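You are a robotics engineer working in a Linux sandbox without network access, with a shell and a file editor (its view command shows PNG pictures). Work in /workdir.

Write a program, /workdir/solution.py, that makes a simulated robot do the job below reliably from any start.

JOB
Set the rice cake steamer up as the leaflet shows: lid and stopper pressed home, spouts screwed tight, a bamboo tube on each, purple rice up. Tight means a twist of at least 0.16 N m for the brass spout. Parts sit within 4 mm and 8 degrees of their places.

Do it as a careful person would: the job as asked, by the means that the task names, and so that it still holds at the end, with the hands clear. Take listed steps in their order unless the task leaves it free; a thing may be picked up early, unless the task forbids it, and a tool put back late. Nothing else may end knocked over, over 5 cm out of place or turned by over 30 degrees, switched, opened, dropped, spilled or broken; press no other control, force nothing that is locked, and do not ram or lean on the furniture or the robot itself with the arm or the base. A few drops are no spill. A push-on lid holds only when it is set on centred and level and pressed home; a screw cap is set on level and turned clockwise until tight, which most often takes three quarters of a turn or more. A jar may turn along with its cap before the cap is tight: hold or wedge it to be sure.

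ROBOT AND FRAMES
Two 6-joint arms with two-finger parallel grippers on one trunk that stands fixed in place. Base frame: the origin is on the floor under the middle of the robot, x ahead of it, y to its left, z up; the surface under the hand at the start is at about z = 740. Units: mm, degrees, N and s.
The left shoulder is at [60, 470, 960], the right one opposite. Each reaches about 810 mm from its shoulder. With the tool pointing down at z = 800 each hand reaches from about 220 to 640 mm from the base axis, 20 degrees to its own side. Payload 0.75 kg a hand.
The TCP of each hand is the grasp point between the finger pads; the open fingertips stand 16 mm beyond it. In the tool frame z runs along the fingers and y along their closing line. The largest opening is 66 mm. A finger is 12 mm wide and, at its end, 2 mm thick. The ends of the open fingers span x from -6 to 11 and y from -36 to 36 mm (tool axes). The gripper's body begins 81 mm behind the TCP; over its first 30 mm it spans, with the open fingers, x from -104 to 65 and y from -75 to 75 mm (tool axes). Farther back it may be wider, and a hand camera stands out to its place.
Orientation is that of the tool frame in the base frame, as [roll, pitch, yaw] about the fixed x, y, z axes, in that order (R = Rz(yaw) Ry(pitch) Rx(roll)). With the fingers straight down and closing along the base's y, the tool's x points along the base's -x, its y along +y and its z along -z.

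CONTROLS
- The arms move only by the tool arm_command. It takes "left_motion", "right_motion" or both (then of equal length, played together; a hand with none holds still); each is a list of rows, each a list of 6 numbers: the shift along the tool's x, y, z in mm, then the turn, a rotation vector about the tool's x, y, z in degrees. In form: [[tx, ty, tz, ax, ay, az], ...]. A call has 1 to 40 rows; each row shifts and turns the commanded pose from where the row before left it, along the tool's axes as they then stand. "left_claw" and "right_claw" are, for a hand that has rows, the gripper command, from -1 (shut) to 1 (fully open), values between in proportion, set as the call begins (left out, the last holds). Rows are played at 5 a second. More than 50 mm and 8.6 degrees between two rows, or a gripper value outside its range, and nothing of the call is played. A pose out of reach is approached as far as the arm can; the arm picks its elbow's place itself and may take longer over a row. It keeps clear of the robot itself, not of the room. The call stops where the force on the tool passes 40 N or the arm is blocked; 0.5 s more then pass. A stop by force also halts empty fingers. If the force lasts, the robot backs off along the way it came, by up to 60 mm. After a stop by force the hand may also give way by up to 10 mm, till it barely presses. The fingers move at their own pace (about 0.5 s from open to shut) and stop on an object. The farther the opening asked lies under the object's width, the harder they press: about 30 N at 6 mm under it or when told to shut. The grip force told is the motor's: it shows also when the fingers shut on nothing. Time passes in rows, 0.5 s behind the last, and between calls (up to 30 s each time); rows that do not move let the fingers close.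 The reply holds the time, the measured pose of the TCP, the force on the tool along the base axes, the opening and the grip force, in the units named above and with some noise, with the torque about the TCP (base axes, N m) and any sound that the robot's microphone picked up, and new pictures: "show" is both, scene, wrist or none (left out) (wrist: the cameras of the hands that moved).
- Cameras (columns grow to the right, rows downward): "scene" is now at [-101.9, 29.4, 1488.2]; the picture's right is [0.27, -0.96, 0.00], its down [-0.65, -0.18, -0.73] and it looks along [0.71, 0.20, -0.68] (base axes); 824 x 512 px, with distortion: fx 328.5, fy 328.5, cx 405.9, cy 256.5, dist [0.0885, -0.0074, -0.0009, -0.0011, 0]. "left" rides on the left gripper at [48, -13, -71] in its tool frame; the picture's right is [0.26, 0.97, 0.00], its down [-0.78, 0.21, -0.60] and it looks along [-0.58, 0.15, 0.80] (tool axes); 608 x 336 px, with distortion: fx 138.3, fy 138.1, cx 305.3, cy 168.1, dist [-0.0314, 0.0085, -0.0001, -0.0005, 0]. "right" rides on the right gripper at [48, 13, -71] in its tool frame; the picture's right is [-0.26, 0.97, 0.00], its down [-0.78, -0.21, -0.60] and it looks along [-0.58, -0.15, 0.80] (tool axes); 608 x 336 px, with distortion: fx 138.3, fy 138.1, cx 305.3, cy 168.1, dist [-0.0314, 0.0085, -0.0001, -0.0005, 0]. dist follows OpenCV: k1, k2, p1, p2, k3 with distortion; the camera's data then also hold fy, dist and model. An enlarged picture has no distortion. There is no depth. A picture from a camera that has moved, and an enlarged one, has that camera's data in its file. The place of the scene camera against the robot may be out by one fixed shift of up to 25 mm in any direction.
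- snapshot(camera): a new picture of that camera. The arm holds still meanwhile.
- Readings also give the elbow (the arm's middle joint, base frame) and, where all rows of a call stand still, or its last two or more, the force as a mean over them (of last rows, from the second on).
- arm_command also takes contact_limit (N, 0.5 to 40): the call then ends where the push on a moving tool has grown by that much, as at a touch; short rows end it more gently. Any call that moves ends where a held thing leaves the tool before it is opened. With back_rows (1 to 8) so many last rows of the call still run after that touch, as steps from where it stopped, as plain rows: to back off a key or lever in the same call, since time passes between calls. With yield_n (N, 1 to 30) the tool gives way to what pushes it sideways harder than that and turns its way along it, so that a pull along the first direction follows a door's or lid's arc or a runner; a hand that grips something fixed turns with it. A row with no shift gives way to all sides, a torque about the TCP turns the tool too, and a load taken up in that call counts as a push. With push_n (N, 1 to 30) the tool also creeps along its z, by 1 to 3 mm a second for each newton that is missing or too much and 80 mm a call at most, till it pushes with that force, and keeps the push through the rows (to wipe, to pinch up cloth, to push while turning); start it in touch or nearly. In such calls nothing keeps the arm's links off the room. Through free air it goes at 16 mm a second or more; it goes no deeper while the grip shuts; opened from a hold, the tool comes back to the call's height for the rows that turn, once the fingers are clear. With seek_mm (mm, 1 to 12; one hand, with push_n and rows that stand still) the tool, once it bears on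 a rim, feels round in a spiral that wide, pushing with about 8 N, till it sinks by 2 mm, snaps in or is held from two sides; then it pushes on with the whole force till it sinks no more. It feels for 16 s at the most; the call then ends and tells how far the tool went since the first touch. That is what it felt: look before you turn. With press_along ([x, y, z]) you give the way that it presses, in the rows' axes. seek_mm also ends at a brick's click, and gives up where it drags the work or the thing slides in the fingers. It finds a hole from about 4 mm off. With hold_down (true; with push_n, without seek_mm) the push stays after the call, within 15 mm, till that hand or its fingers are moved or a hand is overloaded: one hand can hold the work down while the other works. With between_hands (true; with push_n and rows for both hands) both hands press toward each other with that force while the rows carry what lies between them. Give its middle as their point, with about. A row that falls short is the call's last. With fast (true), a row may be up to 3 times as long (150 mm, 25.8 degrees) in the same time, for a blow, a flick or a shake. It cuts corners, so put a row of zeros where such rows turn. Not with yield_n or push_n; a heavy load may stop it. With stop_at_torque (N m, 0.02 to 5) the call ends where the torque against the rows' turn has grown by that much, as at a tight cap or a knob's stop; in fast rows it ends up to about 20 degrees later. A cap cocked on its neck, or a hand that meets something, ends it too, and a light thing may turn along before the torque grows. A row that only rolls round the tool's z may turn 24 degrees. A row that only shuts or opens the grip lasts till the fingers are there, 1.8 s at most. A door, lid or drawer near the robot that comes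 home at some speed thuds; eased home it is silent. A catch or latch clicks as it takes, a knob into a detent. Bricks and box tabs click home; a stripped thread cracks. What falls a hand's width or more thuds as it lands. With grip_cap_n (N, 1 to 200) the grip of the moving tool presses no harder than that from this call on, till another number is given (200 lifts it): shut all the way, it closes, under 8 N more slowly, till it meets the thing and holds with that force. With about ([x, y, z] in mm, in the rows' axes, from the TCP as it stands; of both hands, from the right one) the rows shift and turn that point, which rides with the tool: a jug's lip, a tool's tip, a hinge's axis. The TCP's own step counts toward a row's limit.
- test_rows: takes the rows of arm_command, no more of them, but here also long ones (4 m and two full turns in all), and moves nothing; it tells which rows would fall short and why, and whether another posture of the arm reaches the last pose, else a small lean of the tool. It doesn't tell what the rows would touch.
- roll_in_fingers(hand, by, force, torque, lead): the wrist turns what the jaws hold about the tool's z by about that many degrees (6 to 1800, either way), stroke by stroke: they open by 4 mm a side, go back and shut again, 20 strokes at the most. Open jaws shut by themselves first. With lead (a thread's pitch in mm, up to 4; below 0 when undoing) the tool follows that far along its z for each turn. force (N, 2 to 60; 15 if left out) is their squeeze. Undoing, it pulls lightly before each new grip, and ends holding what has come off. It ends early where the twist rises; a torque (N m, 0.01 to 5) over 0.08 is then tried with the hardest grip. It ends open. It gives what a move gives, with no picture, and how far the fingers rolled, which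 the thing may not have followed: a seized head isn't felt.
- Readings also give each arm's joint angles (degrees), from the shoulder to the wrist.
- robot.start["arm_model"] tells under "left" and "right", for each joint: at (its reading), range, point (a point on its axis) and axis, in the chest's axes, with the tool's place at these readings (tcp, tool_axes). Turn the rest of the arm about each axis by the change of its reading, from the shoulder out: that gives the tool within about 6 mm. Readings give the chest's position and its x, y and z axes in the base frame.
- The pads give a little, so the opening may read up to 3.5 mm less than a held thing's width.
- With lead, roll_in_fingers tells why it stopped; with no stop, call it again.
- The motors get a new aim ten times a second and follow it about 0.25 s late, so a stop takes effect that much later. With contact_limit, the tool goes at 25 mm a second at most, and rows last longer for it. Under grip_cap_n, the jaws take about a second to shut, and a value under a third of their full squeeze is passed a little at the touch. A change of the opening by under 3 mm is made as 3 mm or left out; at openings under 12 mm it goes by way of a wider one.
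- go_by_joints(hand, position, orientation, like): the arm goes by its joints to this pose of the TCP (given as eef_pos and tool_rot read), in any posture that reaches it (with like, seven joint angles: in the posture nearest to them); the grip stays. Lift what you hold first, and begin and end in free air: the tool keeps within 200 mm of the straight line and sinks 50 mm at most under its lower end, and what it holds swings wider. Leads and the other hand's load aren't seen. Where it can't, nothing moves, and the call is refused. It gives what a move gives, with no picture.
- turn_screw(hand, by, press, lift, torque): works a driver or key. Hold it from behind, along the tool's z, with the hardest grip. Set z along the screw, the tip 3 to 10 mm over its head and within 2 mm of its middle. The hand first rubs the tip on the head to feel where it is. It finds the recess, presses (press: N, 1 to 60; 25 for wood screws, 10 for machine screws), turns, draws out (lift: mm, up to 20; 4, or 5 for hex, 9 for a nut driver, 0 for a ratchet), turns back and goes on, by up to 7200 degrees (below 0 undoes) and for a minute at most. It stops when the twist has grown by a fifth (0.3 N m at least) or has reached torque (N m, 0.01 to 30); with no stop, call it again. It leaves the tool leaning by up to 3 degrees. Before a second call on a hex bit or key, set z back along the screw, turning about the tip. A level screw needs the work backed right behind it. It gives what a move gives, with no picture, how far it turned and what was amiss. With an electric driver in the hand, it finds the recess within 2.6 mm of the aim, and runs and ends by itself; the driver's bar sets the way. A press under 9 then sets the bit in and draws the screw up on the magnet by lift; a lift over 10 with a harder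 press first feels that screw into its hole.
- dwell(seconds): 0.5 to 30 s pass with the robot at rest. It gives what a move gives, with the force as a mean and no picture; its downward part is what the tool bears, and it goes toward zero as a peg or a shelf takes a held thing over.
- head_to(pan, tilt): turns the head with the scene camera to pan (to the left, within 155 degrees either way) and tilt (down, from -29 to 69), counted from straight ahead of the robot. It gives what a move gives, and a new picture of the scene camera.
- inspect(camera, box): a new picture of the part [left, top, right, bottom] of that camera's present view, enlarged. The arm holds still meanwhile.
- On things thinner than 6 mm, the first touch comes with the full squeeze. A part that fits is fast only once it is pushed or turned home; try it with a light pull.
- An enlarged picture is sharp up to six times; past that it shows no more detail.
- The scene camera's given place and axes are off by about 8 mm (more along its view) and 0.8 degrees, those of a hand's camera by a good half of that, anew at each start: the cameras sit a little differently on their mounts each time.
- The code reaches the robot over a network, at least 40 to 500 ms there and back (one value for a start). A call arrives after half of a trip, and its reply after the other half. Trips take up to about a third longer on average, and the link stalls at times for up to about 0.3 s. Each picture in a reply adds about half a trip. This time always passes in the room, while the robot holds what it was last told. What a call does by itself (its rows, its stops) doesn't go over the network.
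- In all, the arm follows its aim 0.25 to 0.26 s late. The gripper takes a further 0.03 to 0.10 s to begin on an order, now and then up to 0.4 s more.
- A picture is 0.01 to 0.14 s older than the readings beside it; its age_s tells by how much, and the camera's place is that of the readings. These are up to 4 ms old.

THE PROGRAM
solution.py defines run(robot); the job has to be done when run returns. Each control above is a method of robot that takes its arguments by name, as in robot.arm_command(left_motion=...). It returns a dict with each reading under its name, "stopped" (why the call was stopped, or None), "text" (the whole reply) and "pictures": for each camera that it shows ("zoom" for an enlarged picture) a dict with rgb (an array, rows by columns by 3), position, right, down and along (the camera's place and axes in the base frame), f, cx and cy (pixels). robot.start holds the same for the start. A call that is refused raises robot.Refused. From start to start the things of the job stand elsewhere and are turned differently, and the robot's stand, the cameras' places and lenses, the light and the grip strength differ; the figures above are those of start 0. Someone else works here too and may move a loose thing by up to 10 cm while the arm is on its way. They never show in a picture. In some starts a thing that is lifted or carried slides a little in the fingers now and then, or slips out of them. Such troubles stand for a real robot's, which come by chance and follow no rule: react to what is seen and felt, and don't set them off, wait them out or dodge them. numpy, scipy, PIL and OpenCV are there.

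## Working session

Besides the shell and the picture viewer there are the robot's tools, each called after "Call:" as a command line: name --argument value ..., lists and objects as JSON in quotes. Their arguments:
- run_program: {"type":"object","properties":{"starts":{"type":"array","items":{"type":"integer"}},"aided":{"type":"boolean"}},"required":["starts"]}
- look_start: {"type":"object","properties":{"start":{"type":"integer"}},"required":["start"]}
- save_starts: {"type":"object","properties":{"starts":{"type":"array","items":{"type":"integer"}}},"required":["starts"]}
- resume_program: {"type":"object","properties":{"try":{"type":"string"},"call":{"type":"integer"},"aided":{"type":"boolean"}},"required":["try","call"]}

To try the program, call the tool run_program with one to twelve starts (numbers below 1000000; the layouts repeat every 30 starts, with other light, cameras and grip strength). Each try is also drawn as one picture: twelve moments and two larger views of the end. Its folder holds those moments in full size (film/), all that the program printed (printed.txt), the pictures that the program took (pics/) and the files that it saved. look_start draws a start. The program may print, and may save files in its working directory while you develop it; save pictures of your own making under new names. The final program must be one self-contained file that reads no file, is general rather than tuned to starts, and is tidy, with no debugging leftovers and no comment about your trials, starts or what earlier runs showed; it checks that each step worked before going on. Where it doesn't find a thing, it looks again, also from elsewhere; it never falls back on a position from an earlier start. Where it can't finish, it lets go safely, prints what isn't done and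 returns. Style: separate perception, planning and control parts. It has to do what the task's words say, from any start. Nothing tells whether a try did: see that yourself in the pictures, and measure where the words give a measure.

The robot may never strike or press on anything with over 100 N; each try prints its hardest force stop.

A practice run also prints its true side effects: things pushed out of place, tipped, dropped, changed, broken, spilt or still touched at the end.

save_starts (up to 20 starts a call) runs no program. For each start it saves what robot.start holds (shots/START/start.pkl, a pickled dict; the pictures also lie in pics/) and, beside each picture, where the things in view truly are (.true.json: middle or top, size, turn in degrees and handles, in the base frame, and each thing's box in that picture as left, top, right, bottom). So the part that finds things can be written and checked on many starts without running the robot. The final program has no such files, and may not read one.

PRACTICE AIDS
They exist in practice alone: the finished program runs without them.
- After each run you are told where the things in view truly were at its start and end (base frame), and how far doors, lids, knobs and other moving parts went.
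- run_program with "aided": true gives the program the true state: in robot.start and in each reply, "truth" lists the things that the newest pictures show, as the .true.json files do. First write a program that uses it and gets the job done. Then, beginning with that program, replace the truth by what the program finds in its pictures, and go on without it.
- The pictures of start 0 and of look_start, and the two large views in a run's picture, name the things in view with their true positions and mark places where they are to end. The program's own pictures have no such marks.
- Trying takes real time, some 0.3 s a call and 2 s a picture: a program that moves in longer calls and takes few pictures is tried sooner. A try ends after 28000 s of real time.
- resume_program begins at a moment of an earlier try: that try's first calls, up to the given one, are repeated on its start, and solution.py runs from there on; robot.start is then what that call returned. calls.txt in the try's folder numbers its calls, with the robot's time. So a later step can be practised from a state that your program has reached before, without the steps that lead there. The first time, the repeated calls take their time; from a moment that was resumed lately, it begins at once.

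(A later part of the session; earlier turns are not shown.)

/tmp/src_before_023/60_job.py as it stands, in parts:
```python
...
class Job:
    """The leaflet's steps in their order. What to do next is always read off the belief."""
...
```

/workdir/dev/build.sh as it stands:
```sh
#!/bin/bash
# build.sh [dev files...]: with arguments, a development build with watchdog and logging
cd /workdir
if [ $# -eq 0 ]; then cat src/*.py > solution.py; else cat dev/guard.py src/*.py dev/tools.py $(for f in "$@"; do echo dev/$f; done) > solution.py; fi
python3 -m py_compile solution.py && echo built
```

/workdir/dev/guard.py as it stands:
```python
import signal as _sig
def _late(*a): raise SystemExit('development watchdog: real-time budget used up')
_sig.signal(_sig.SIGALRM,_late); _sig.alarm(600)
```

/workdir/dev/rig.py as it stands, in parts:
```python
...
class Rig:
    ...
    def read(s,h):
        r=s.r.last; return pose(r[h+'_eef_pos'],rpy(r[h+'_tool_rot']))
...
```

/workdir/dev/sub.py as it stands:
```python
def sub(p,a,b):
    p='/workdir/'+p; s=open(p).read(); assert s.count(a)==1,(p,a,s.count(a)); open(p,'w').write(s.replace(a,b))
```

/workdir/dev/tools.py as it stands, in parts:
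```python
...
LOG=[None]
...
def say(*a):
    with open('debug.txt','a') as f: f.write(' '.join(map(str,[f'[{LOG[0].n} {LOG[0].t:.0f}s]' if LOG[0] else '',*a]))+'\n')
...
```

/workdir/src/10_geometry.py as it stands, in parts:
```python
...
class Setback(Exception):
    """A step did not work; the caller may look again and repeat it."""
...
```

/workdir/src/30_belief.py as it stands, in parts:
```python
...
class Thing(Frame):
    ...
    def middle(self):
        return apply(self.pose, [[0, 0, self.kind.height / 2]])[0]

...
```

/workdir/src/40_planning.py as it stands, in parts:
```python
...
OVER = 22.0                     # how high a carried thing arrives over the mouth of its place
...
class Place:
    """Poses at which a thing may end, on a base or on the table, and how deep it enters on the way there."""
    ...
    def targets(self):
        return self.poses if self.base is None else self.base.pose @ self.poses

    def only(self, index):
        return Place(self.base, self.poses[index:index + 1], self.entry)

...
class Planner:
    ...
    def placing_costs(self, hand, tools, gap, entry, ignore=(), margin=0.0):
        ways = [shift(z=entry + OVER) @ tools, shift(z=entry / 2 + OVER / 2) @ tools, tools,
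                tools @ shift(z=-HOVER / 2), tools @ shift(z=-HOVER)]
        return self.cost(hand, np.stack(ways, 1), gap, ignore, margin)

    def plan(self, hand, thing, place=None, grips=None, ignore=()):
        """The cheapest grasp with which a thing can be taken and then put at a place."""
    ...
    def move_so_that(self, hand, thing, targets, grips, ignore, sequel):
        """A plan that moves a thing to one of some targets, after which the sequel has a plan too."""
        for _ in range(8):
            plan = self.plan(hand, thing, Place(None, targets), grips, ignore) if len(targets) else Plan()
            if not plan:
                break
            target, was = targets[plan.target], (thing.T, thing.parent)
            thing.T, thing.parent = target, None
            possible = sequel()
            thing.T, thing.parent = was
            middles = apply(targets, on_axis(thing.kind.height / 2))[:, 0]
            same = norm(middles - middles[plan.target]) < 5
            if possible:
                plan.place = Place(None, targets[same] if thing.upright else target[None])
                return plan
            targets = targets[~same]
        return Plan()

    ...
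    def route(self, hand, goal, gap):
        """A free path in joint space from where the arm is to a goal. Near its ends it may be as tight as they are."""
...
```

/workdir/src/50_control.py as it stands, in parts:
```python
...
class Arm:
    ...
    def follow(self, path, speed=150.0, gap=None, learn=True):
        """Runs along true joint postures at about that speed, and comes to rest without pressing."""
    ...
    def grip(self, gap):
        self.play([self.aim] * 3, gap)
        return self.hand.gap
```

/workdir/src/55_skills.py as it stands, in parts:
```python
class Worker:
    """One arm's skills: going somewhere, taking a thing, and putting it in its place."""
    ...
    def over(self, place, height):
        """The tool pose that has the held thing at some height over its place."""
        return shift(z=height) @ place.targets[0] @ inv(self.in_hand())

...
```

```bash
cd /workdir && cat > /tmp/ed.py <<'E'
exec(open('/workdir/dev/sub.py').read())
sub('src/40_planning.py','''                plan.place = Place(None, targets[same] if thing.upright else target[None])
''','''                plan.place, plan.target = Place(None, targets[same] if thing.upright else target[None]), 0
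''')
E
python3 /tmp/ed.py;  (timeout 560 python3 dev/p3.py 028_start65 514 tube 9 11 16 17 19 20 21 22 > /tmp/a.txt 2>&1 &  timeout 560 python3 dev/p2.py 125:1 157:1 188:1 222:1 253:1 284:1 31:1 315:1 347:1 378:1 62:1 94:1 125:2 157:2 188:2 222:2 253:2 284:2 31:2 315:2 > /tmp/b.txt 2>&1; wait); cat /tmp/a.txt /tmp/b.txt
```

```text
9 ok   [639. -85. 758.] -6 r MOVE(tu 1.9:p55r1h100 522,-345>630,-335 l0) r MOVE(tu 7.0:p135r0h53 639,-85>495,-275 l90) r 4.7:p85r0h100 16s
11 ok   [ 709. -355.  758.] 111 r MOVE(tu 1.7:p55r1h100 522,-345>435,-170 l0) r MOVE(tu 6.2:p90r1h78 709,-355>495,-275 l90) r 4.9:p70r1h100 25s
16 ok   [477.  54. 869.] 67 r MOVE(tu 1.7:p55r1h100 522,-345>435,-170 l0) r MOVE(tu 5.3:p115r0h53 477,54>495,-275 l90) r 4.7:p85r0h100 18s
17 ok   [ 768. -278.  758.] -122 r MOVE(tu 1.6:p55r1h100 522,-345>390,-80 l0) r MOVE(tu 11.4:p45r1h106 768,-278>495,-275 l90) r 2.9:p55r0h100 16s
19 ok   [ 479. -222.  762.] -179 r 4.3:p55r0h100 1s
20 FAIL [519.  88. 758.] 97 17s
21 ok   [ 761. -265.  758.] -7 r MOVE(tu 1.8:p25r0h100 591,-181>540,-95 l0) r MOVE(tu 7.2:p135r0h53 761,-265>495,-230 l90) r 7.4:p100r0h100 3s
22 ok   [654. 193. 758.] 78 l MOVE(tu 6.2:p90r1h78 654,193>510,355 l90) l 3.6:p85r1h100 3s
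125:1 Ms Ms 23s
157:1  9s
188:1 Ms 12s
222:1  6s
253:1 Ms 11s
284:1 Mt Ms 27s
31:1 Ms 15s
315:1 Ms 16s
347:1 Ms 10s
378:1 Mt Ms 21s
62:1 Mt Ms 16s
94:1 Ms 11s
125:2 Mt Ms 17s
157:2 Ms 14s
188:2 Ms Ms 17s
222:2  6s
253:2  6s
284:2  8s
31:2  7s
315:2 Ms 15s
```

```bash
cd /workdir && cat > dev/drop.py <<'E'
import collections
_carry=Worker.carry; COUNT=collections.Counter(); INJ={}
def carry(s,place):
    if not COUNT:
        rng=np.random.default_rng(int(abs(LOG[0].start['left_eef_pos'][0]*10+LOG[0].start['right_eef_pos'][1]*1000)))
        INJ['spout',int(rng.integers(1,6))]=rng.uniform(.3,1); INJ['tube',int(rng.integers(1,4))]=rng.uniform(0,1)**2
        INJ[('lid','stopper')[int(rng.integers(2))],1]=rng.uniform(0,1); say('INJECT',INJ)
    k=s.hand.held.kind.name; COUNT[k]+=1
    if (k,COUNT[k]) in INJ:
        pl=place.only(s.placing_costs(place).argmin()); path=s.route(s.over(pl,pl.entry+OVER))
        s.arm.follow(path[:int(len(path)*INJ[k,COUNT[k]])+2]); where=s.hand.held.middle.round()
        s.arm.grip(s.grip.opening+10); time.sleep(1); s.arm.grip(0)
        raise Setback(f'injected drop of the {k} at {where}')
    return _carry(s,place)
Worker.carry=carry
Job.MOST_SETBACKS=10; _sig.alarm(5000)
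E
dev/build.sh full.py drop.py
```

```text
built
```

Call:
run_program --starts '[62,64,68,72,73,75]' --aided true

```text
start 62: the program ran to its end; ended at 1756 s after 726 calls; force stops 0; side effects: none; picture: runs/029_start62/film.png
truly, at the start (base frame, mm): steamer boiler middle [485.0, 69.0, 792.0], turned 151.0 degrees; bamboo tube middle [550.0, -135.0, 819.0], turned 90.0 degrees; bamboo tube middle [588.0, -277.0, 819.0], turned 166.0 degrees; bamboo tube middle [438.0, -286.0, 819.0], turned -49.0 degrees; steamer lid middle [456.0, 389.0, 764.0], turned -101.0 degrees; cork stopper middle [571.0, 350.0, 758.0], turned 0.0 degrees; brass spout middle [425.0, -135.0, 764.0], turned 90.0 degrees; brass spout middle [516.0, -290.0, 757.0], turned -144.0 degrees; brass spout middle [655.0, -223.0, 753.0], turned 43.0 degrees; green tray middle [490.0, -205.0, 751.0], turned -90.0 degrees; blue tray middle [490.0, 382.0, 747.0], turned -101.0 degrees
truly, at the end (base frame, mm): steamer boiler middle [410.0, 101.0, 793.0], turned 146.0 degrees; bamboo tube middle [380.0, 55.0, 936.0], turned 67.0 degrees; bamboo tube middle [465.0, 98.0, 936.0], turned 159.0 degrees; bamboo tube middle [385.0, 150.0, 936.0], turned -73.0 degrees; steamer lid middle [410.0, 101.0, 857.0], turned 147.0 degrees; cork stopper middle [410.0, 101.0, 880.0], turned -36.0 degrees; brass spout middle [465.0, 98.0, 869.0], turned 112.0 degrees; brass spout middle [386.0, 150.0, 869.0], turned -52.0 degrees; brass spout middle [380.0, 55.0, 869.0], turned 173.0 degrees; blue tray middle [490.0, 383.0, 747.0], turned -101.0 degrees; green tray middle [490.0, -205.0, 751.0], turned -90.0 degrees
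[40] Setback: injected drop of the lid at [516. 211. 897.]
[241] Setback: injected drop of the spout at [ 490. -141.  854.]
[377] Setback: injected drop of the tube at [ 580. -266.  856.]
[726] The steamer is set up.

start 64: the program ran to its end; ended at 258 s after 124 calls; force stops 0; side effects: none; picture: runs/029_start64/film.png
truly, at the start (base frame, mm): steamer boiler middle [424.0, -7.0, 792.0], turned 39.0 degrees; bamboo tube middle [521.0, -236.0, 819.0], turned 88.0 degrees; bamboo tube middle [286.0, -361.0, 815.0], turned 142.0 degrees; bamboo tube middle [552.0, -339.0, 819.0], turned 114.0 degrees; steamer lid middle [375.0, 322.0, 765.0], turned -26.0 degrees; cork stopper middle [542.0, 302.0, 758.0], turned -149.0 degrees; brass spout middle [396.0, -231.0, 764.0], turned 88.0 degrees; brass spout middle [461.0, -321.0, 757.0], turned 3.0 degrees; brass spout middle [348.0, -279.0, 757.0], turned 117.0 degrees; green tray middle [458.0, -304.0, 751.0], turned -92.0 degrees; blue tray middle [429.0, 300.0, 747.0], turned -92.0 degrees; leaflet middle [707.0, 93.0, 873.0], turned -87.0 degrees
truly, at the end (base frame, mm): steamer boiler middle [424.0, -7.0, 793.0], turned 39.0 degrees; bamboo tube middle [521.0, -236.0, 819.0], turned 88.0 degrees; bamboo tube middle [286.0, -361.0, 815.0], turned 142.0 degrees; bamboo tube middle [552.0, -339.0, 819.0], turned 114.0 degrees; steamer lid middle [450.0, 102.0, 819.0], turned 4.0 degrees; cork stopper middle [542.0, 302.0, 758.0], turned -149.0 degrees; brass spout middle [396.0, -231.0, 764.0], turned 88.0 degrees; brass spout middle [461.0, -321.0, 757.0], turned 3.0 degrees; brass spout middle [348.0, -279.0, 757.0], turned 117.0 degrees; blue tray middle [429.0,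 300.0, 747.0], turned -92.0 degrees; green tray middle [458.0, -304.0, 751.0], turned -92.0 degrees
[41] Setback: injected drop of the lid at [450.  92. 893.]
[51] Setback: the lid is not to be seen
[59] Setback: the lid is not to be seen
[67] Setback: the lid is not to be seen
[75] Setback: the lid is not to be seen
[83] Setback: the lid is not to be seen
[90] Setback: the lid is not to be seen
[98] Setback: the lid is not to be seen
[106] Setback: the lid is not to be seen
[114] Setback: the lid is not to be seen
[122] Setback: the lid is not to be seen
[124] Not done: lid, 0 of 1 fitted.
[124] Not done: spout, 0 of 3 fitted.
[124] Not done: stopper, 0 of 1 fitted.
[124] Not done: tube, 0 of 3 fitted.

start 68: the program ran to its end; ended at 2201 s after 820 calls; force stops 0; side effects: none; picture: runs/029_start68/film.png
truly, at the start (base frame, mm): steamer boiler middle [473.0, 31.0, 792.0], turned 7.0 degrees; bamboo tube middle [525.0, -233.0, 819.0], turned 94.0 degrees; bamboo tube middle [572.0, -366.0, 819.0], turned 33.0 degrees; bamboo tube middle [469.0, -377.0, 819.0], turned 40.0 degrees; steamer lid middle [408.0, 292.0, 764.0], turned -150.0 degrees; cork stopper middle [551.0, 317.0, 758.0], turned -110.0 degrees; brass spout middle [400.0, -240.0, 764.0], turned 94.0 degrees; brass spout middle [293.0, -389.0, 753.0], turned 49.0 degrees; brass spout middle [492.0, -289.0, 757.0], turned 99.0 degrees; green tray middle [470.0, -306.0, 751.0], turned -86.0 degrees; blue tray middle [437.0, 280.0, 747.0], turned -88.0 degrees; leaflet middle [742.0, 26.0, 873.0], turned -92.0 degrees
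truly, at the end (base frame, mm): steamer boiler middle [384.0, 82.0, 793.0], turned 9.0 degrees; bamboo tube middle [543.0, -197.0, 819.0], turned 97.0 degrees; bamboo tube middle [576.0, -360.0, 819.0], turned 32.0 degrees; bamboo tube middle [473.0, -370.0, 819.0], turned 41.0 degrees; steamer lid middle [384.0, 82.0, 857.0], turned -53.0 degrees; cork stopper middle [422.0, -237.0, 758.0], turned 41.0 degrees; brass spout middle [427.0, 116.0, 869.0], turned -148.0 degrees; brass spout middle [333.0, 103.0, 869.0], turned 139.0 degrees; brass spout middle [391.0, 28.0, 869.0], turned -106.0 degrees; blue tray middle [438.0, 282.0, 747.0], turned -88.0 degrees; green tray middle [474.0, -299.0, 751.0], turned -87.0 degrees
[222] Setback: injected drop of the spout at [ 415. -133.  877.]
[528] Setback: injected drop of the stopper at [501. 193. 888.]
[568] Setback: the stopper is not where it was
[571] Setback: no free path for the right arm
[573] Setback: no free path for the right arm
[575] Setback: no free path for the right arm
[578] Setback: no free path for the right arm
[707] Setback: the stopper does not go in
[773] Setback: the lid is not where it was
[791] Setback: the lid is not to be seen
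[803] Setback: the lid is not to be seen
[819] Setback: the stopper is not where it was
[820] Not done: stopper, 0 of 1 fitted.
[820] Not done: tube, 0 of 3 fitted.

start 72: the program ran to its end; ended at 1593 s after 621 calls; force stops 0; side effects: none; picture: runs/029_start72/film.png
truly, at the start (base frame, mm): steamer boiler middle [479.0, 49.0, 792.0], turned 160.0 degrees; bamboo tube middle [563.0, -223.0, 819.0], turned 84.0 degrees; bamboo tube middle [407.0, -262.0, 819.0], turned 52.0 degrees; bamboo tube middle [482.0, -354.0, 819.0], turned -70.0 degrees; steamer lid middle [444.0, 334.0, 764.0], turned -101.0 degrees; cork stopper middle [601.0, 317.0, 758.0], turned 36.0 degrees; brass spout middle [439.0, -210.0, 764.0], turned 84.0 degrees; brass spout middle [468.0, -296.0, 757.0], turned 172.0 degrees; brass spout middle [588.0, -291.0, 757.0], turned 54.0 degrees; blue tray middle [478.0, 327.0, 747.0], turned -101.0 degrees; green tray middle [496.0, -286.0, 751.0], turned -96.0 degrees; leaflet middle [807.0, 87.0, 873.0], turned -97.0 degrees
truly, at the end (base frame, mm): steamer boiler middle [425.0, 90.0, 793.0], turned 158.0 degrees; bamboo tube middle [563.0, -223.0, 819.0], turned 84.0 degrees; bamboo tube middle [408.0, -262.0, 819.0], turned 52.0 degrees; bamboo tube middle [378.0, -128.0, 815.0], turned 151.0 degrees; steamer lid middle [425.0, 90.0, 857.0], turned 157.0 degrees; cork stopper middle [620.0, -150.0, 754.0], turned -178.0 degrees; brass spout middle [480.0, 96.0, 869.0], turned -173.0 degrees; brass spout middle [404.0, 39.0, 869.0], turned -111.0 degrees; brass spout middle [392.0, 133.0, 869.0], turned -150.0 degrees; blue tray middle [478.0, 327.0, 747.0], turned -101.0 degrees; green tray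 middle [496.0, -286.0, 751.0], turned -96.0 degrees
[98] Setback: injected drop of the spout at [377.  79. 890.]
[427] Setback: the spout is not where it was
[577] Setback: injected drop of the stopper at [536. 187. 920.]
[584] Setback: there is no way to take the stopper
[589] Setback: there is no way to take the stopper
[594] Setback: there is no way to take the stopper
[599] Setback: there is no way to take the stopper
[604] Setback: there is no way to take the stopper
[609] Setback: there is no way to take the stopper
[614] Setback: there is no way to take the stopper
[619] Setback: there is no way to take the stopper
[621] Not done: stopper, 0 of 1 fitted.
[621] Not done: tube, 0 of 3 fitted.

start 73: the program ran to its end; ended at 2492 s after 922 calls; force stops 0; side effects: none; picture: runs/029_start73/film.png
truly, at the start (base frame, mm): steamer boiler middle [471.0, 17.0, 792.0], turned -176.0 degrees; bamboo tube middle [547.0, -188.0, 819.0], turned 100.0 degrees; bamboo tube middle [553.0, -289.0, 819.0], turned -82.0 degrees; bamboo tube middle [561.0, -352.0, 819.0], turned 14.0 degrees; steamer lid middle [477.0, 307.0, 765.0], turned 100.0 degrees; cork stopper middle [533.0, 440.0, 758.0], turned -7.0 degrees; brass spout middle [424.0, -209.0, 764.0], turned 100.0 degrees; brass spout middle [482.0, -334.0, 757.0], turned -22.0 degrees; brass spout middle [352.0, -345.0, 753.0], turned 37.0 degrees; green tray middle [500.0, -267.0, 751.0], turned -80.0 degrees; blue tray middle [516.0, 354.0, 747.0], turned -82.0 degrees
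truly, at the end (base frame, mm): steamer boiler middle [415.0, 103.0, 793.0], turned 179.0 degrees; bamboo tube middle [368.0, 132.0, 936.0], turned 98.0 degrees; bamboo tube middle [973.0, -431.0, 759.0], turned 179.0 degrees; bamboo tube middle [463.0, 130.0, 936.0], turned -7.0 degrees; steamer lid middle [415.0, 103.0, 857.0], turned 59.0 degrees; cork stopper middle [415.0, 103.0, 880.0], turned -48.0 degrees; brass spout middle [463.0, 130.0, 869.0], turned -179.0 degrees; brass spout middle [413.0, 48.0, 869.0], turned -85.0 degrees; brass spout middle [368.0, 132.0, 869.0], turned -160.0 degrees; blue tray middle [516.0, 354.0, 747.0], turned -82.0 degrees; green tray middle [500.0, -267.0, 751.0], turned -80.0 degrees
[42] Setback: injected drop of the lid at [478.  21. 884.]
[119] Setback: injected drop of the spout at [380.  74. 895.]
[596] Setback: injected drop of the tube at [ 575. -275.  885.]
[674] Setback: a tube is not to be seen
[709] Setback: a tube is not to be seen
[744] Setback: a tube is not to be seen
[779] Setback: a tube is not to be seen
[814] Setback: a tube is not to be seen
[849] Setback: a tube is not to be seen
[884] Setback: a tube is not to be seen
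[919] Setback: a tube is not to be seen
[922] Not done: tube, 2 of 3 fitted.

start 75: the program ran to its end; ended at 2076 s after 1045 calls; force stops 0; side effects: none; picture: runs/029_start75/film.png
truly, at the start (base frame, mm): steamer boiler middle [414.0, -22.0, 792.0], turned -86.0 degrees; bamboo tube middle [498.0, -221.0, 819.0], turned 101.0 degrees; bamboo tube middle [510.0, -318.0, 819.0], turned -167.0 degrees; bamboo tube middle [449.0, -280.0, 819.0], turned -43.0 degrees; steamer lid middle [399.0, 275.0, 764.0], turned -100.0 degrees; cork stopper middle [522.0, 264.0, 758.0], turned 96.0 degrees; brass spout middle [376.0, -245.0, 764.0], turned 101.0 degrees; brass spout middle [368.0, -417.0, 757.0], turned -26.0 degrees; brass spout middle [346.0, -326.0, 757.0], turned -90.0 degrees; green tray middle [453.0, -301.0, 751.0], turned -79.0 degrees; blue tray middle [433.0, 269.0, 747.0], turned -100.0 degrees; leaflet middle [757.0, -79.0, 873.0], turned -94.0 degrees
truly, at the end (base frame, mm): steamer boiler middle [367.0, 36.0, 793.0], turned -86.0 degrees; bamboo tube middle [517.0, -79.0, 758.0], turned -54.0 degrees; bamboo tube middle [337.0, 83.0, 936.0], turned -166.0 degrees; bamboo tube middle [422.0, 38.0, 936.0], turned 22.0 degrees; steamer lid middle [367.0, 36.0, 857.0], turned 153.0 degrees; cork stopper middle [367.0, 36.0, 880.0], turned 59.0 degrees; brass spout middle [342.0, -13.0, 869.0], turned -76.0 degrees; brass spout middle [337.0, 83.0, 869.0], turned -115.0 degrees; brass spout middle [422.0, 39.0, 869.0], turned -170.0 degrees; green tray middle [453.0, -301.0, 751.0], turned -79.0 degrees; blue tray middle [433.0, 269.0, 747.0], turned -100.0 degrees
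[40] Setback: injected drop of the lid at [415.  -6. 889.]
[147] Setback: injected drop of the spout at [401.  28. 954.]
[354] Setback: the left arm was stopped: stopped in row 9 (left hand): the held thing left the tool; the commanded pose is now the measured one
[466] Setback: the spout is not where it was
[752] Setback: injected drop of the tube at [ 384. -172.  929.]
[823] Setback: the tube does not go in
[862] Setback: the tube does not go in
[901] Setback: the tube does not go in
[944] Setback: the tube does not go in
[990] Setback: the tube does not go in
[1030] Setback: the tube does not go in
[1045] Not done: tube, 2 of 3 fitted.
```

```bash
cd /workdir; cat dev/build.sh; dev/build.sh; wc -l solution.py src/*.py; awk 'length>120' solution.py | wc -l; grep -n "while " solution.py | head; ls runs | tail -20
```

```text
#!/bin/bash
# build.sh [dev files...]: with arguments, a development build with watchdog and logging
cd /workdir
if [ $# -eq 0 ]; then cat src/*.py > solution.py; else cat dev/guard.py src/*.py dev/tools.py $(for f in "$@"; do echo dev/$f; done) > solution.py; fi
python3 -m py_compile solution.py && echo built
built
  2296 solution.py
   112 src/10_geometry.py
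   331 src/20_models.py
   203 src/30_belief.py
   187 src/32_edges.py
   165 src/36_world.py
   206 src/38_survey.py
   361 src/40_planning.py
   183 src/50_control.py
   322 src/55_skills.py
   226 src/60_job.py
  4592 total
0
2056:        """Grips a spout by its nut and rolls the last joint through some angles while pressing down. Tells whether
026_start49
027_start30
027_start33
027_start36
027_start39
027_start40
027_start46
028_start30
028_start46
028_start61
028_start65
028_start67
028_start71
028_start77
029_start62
029_start64
029_start68
029_start72
029_start73
029_start75
```

```bash
cd /workdir; cat src/60_job.py
```

```text
# ============================================================================= job

class Job:
    """The leaflet's steps in their order. What to do next is always read off the belief."""
    MOST_STEPS, MOST_SETBACKS = 80, 20

    def __init__(self, robot):
        self.world, self.troubles = World(robot), (Setback, robot.Refused, ValueError)
        self.surveyor, self.planner = Surveyor(self.world), Planner(self.world)
        self.workers = {side: Worker(robot, self.world, self.planner, side) for side in SIDES}
        self.unsure, self.inspected, self.calibrated = True, False, False

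    def run(self):
        setbacks = 0
        for _ in range(self.MOST_STEPS):
            try:
                if self.unsure:
                    self.take_stock()
                if self.advance():
                    self.inspected, self.planner.variety = False, 0.0
                elif self.inspected:
                    print("The steamer is set up.")
                    return
                else:
                    self.unsure = True
            except self.troubles as problem:
                print("Setback:", problem)
                setbacks, self.unsure = setbacks + 1, True
                self.planner.variety = min(self.planner.variety + 1.0, 4.0)
                if setbacks > self.MOST_SETBACKS:
                    break
        self.give_up()

    def advance(self):
        """Does the next step; tells whether there was one."""
        lid = self.world.one(LID)
        if not lid.fitted:
            self.close_lid(lid, self.world.one(BOILER))
            return True
        studs = sorted(STUDS, key=lambda stud: -norm(apply(lid.pose, [[*stud, 0]])[0] - shoulder("right")))
        sockets = [Place(lid, shift(*stud, LID_TOP) @ rz(ALL_ROUND), STUD_TOP - LID_TOP) for stud in studs]
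        open_sockets = [socket for socket in sockets if not getattr(self.seated(SPOUT, socket, 8), "fitted", False)]
        if open_sockets:
            if not self.pull_closer(lid, open_sockets):
                self.fit_spout(lid, min(open_sockets, key=lambda socket: self.seated(SPOUT, socket, 8) is None))
            return True
        cork = self.world.one(CORK)
        if not cork.fitted:
            self.push_fit(cork, Place(lid, shift(z=LID.height - CORK_PLUG) @ rz(ALL_ROUND), CORK_PLUG))
            return True
        nozzles = [Place(lid, shift(z=NUT_TOP) @ socket.poses, SPOUT.height - NUT_TOP) for socket in sockets]
        tubes = [self.seated(TUBE, nozzle, 3.5) for nozzle in nozzles]
        for tube in self.world.all(TUBE):
            tube.fitted = tube in tubes
            if tube.fitted:
                tube.attach(lid)
        if None in tubes:
            self.fit_tube(nozzles[tubes.index(None)])
        return None in tubes

    def seated(self, kind, place, height):
        """The thing of a kind that stands at a place, at most so high over it."""
        for thing in self.world.all(kind):
            offset = place.offset(thing)
            if norm(offset[:2]) < 4 and -6 < offset[2] < height and lean(thing.pose) < 8 and not self.holder(thing):
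                return thing
        return None

    def holder(self, thing):
        return next((worker for worker in self.workers.values() if worker.hand.held is thing), None)

    def loose(self, kind):
        things = [thing for thing in self.world.all(kind) if not thing.fitted]
        if not things:
            raise Setback(f"a {kind.name} is not to be seen")
        return things

    def use(self, side):
        """One arm works at a time; the other keeps out of the way."""
        self.workers[opposite(side)].park()
        return self.workers[side]

    def take_stock(self):
        """Clears the view, checks all that is known and searches for what is not."""
        for worker in self.workers.values():
            worker.withdraw()
        if self.world.head is None:
            self.world.aim_head()
        self.surveyor.survey()
        if not self.calibrated:
            self.use("right").calibrate([self.world.one(GREEN_TRAY), self.world.one(BOILER)])
            self.use("left").calibrate([self.world.one(BOILER), self.world.one(LID)])
            self.calibrated = True
        for thing in self.world.things:
            if thing.guessed:
                self.search_at(thing.middle, thing)
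                thing.guessed = False
        for point in self.surveyor.hiding_places():
            if any(self.surveyor.missing(kind) for kind in SMALL):
                self.search_at(point)
        self.unsure, self.inspected = False, True

    def search_at(self, point, guess=None):
        """Searches round a point with the camera of a free hand. A thing that is only guessed has to be found anew."""
        for side in sorted(SIDES, key=lambda side: -SIDES[side] * point[1]):
            view = self.use(side).peer(point) if self.world.hands[side].held is None else None
            if view is not None:
                if guess is not None:
                    guess.lost = True
                self.surveyor.find_small([view], 450)
                return

    def fetch(self, things, place, sides, grips=None):
        """Gets one of some things into a hand that can put it at a place, clearing the way first where need be.
        Gives the worker that holds it."""
        for side, worker in self.workers.items():
            if worker.hand.held in things and worker.sure_hold and np.isfinite(worker.placing_costs(place).min()):
                return self.use(side)
            if worker.hand.held is not None:
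                self.use(side).put_aside()
        for side in sides:
            worker = self.use(side)
            for _ in range(6):
                plan = self.planner.next_move(worker.hand, things, place, grips)
                if not plan:
                    break
                worker.take(plan)
                worker.lift()
                if plan.place is place:
                    return worker
                worker.set_down(plan.place)
        raise Setback(f"there is no way to take the {things[0].kind.name}")

    def push_fit(self, thing, place):
        """Sets a thing into its place, lets go of it, and presses it home. Only its snap counts as proof."""
        if not (self.world.heard("snap") and self.seated(thing.kind, place, 6)):
            worker = self.fetch([thing], place, ("left", "right"))
            self.world.sounds.clear()
            worker.insert(place, 3, 3)
            worker.back_off()
            if not worker.press_home(thing):
                self.use(opposite(worker.side)).press_home(thing)
        if not self.world.heard("snap"):
            raise Setback(f"the {thing.kind.name} does not snap home")
        self.world.seat(thing, place)

    def close_lid(self, lid, boiler):
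        """Puts the lid on as drawn, with a stud square to the handles, and presses it home."""
        studs = np.c_[STUDS, np.zeros(3)]
        heading = min((0, 60), key=lambda a: self.planner.boiler_move(apply(boiler.pose @ rz(a), studs))[1])
        poses = shift(z=LID_SEAT) @ rz(heading + np.arange(0, 360, 120))
        self.push_fit(lid, Place(boiler, poses, BOILER.height - LID_SEAT))

    def pull_closer(self, lid, sockets):
        """Slides the boiler nearer if the hand could not stand upright over a stud; tells whether it did."""
        studs = np.array([socket.targets[0, :3, 3] for socket in sockets])
        if norm((studs - shoulder("left"))[:, :2]).max() < UPRIGHT_REACH + 4:
            return False
        move = self.planner.boiler_move(studs)[0]
        if norm(move) < 10:
            return False
        for side, worker in self.workers.items():
            if worker.hand.held is not None:
                self.use(side).put_aside()
        worker = self.use("left")
        plan = self.planner.plan(worker.hand, lid, Place(None, shift(*move)[None] @ lid.pose))
        if not plan:
            raise Setback("the boiler is out of reach")
        worker.take(plan)
        worker.drag(move)
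        worker.back_off()
        worker.sight(lid, 30)
        return True

    def fit_spout(self, lid, socket):
        """Screws a spout onto a stud. Only the left hand can stand upright over the studs,
        so the right one first sets the spout down on the lid, between them."""
        left, spout = self.workers["left"], self.seated(SPOUT, socket, 8)
        if spout is not None:
            plan = self.planner.plan(self.use("left").hand, spout, None, [NUT_GRIP])
            if not plan:
                raise Setback("the spout on its stud is out of reach")
            left.reach(spout, NUT_GRIP, plan.grasp)
        else:
            ready = [spout for spout in self.loose(SPOUT) if self.ready(spout, socket)]
            if not ready:
                gaps = rz([30, 150, 270]) @ shift(52, 0, LID_TOP)
                gaps = gaps[norm((lid.pose @ gaps)[:, :2, 3] - shoulder("left")[:2]) < UPRIGHT_REACH + 6]
                place = Place(lid, (gaps[:, None] @ rz(ALL_ROUND)).reshape(-1, 4, 4))
                self.fetch(self.loose(SPOUT), place, ("right", "left")).set_down(place)
                self.use("left")
                return
            spout = self.fetch(ready, socket, ("left",), [NUT_GRIP]).insert(socket, 5, 2.5)
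        left.screw(spout, socket)

    def ready(self, spout, socket):
        """Whether the left hand has a spout by its nut, or can take it so."""
        left = self.workers["left"]
        if self.holder(spout):
            return self.holder(spout) is left and left.grip is NUT_GRIP and left.sure_hold
        return spout.upright and bool(self.planner.plan(left.hand, spout, socket, [NUT_GRIP]))

    def fit_tube(self, nozzle):
        worker = self.fetch(self.loose(TUBE), nozzle, ("right", "left"))
        tube = worker.insert(nozzle, 0, 8)
        worker.back_off()
        worker.sight(tube)

    def give_up(self):
        """Puts down what is held, clears the hands, and tells what is not done."""
        for worker in self.workers.values():
            for action in (worker.withdraw, worker.put_aside, worker.park):
                try:
                    action()
                except self.troubles as problem:
                    print("Setback:", problem)
        for kind in (LID, SPOUT, CORK, TUBE):
            fitted = sum(thing.fitted for thing in self.world.known if thing.kind is kind)
            if fitted < Surveyor.CENSUS[kind]:
                print(f"Not done: {kind.name}, {fitted} of {Surveyor.CENSUS[kind]} fitted.")


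def run(robot):
    Job(robot).run()
```

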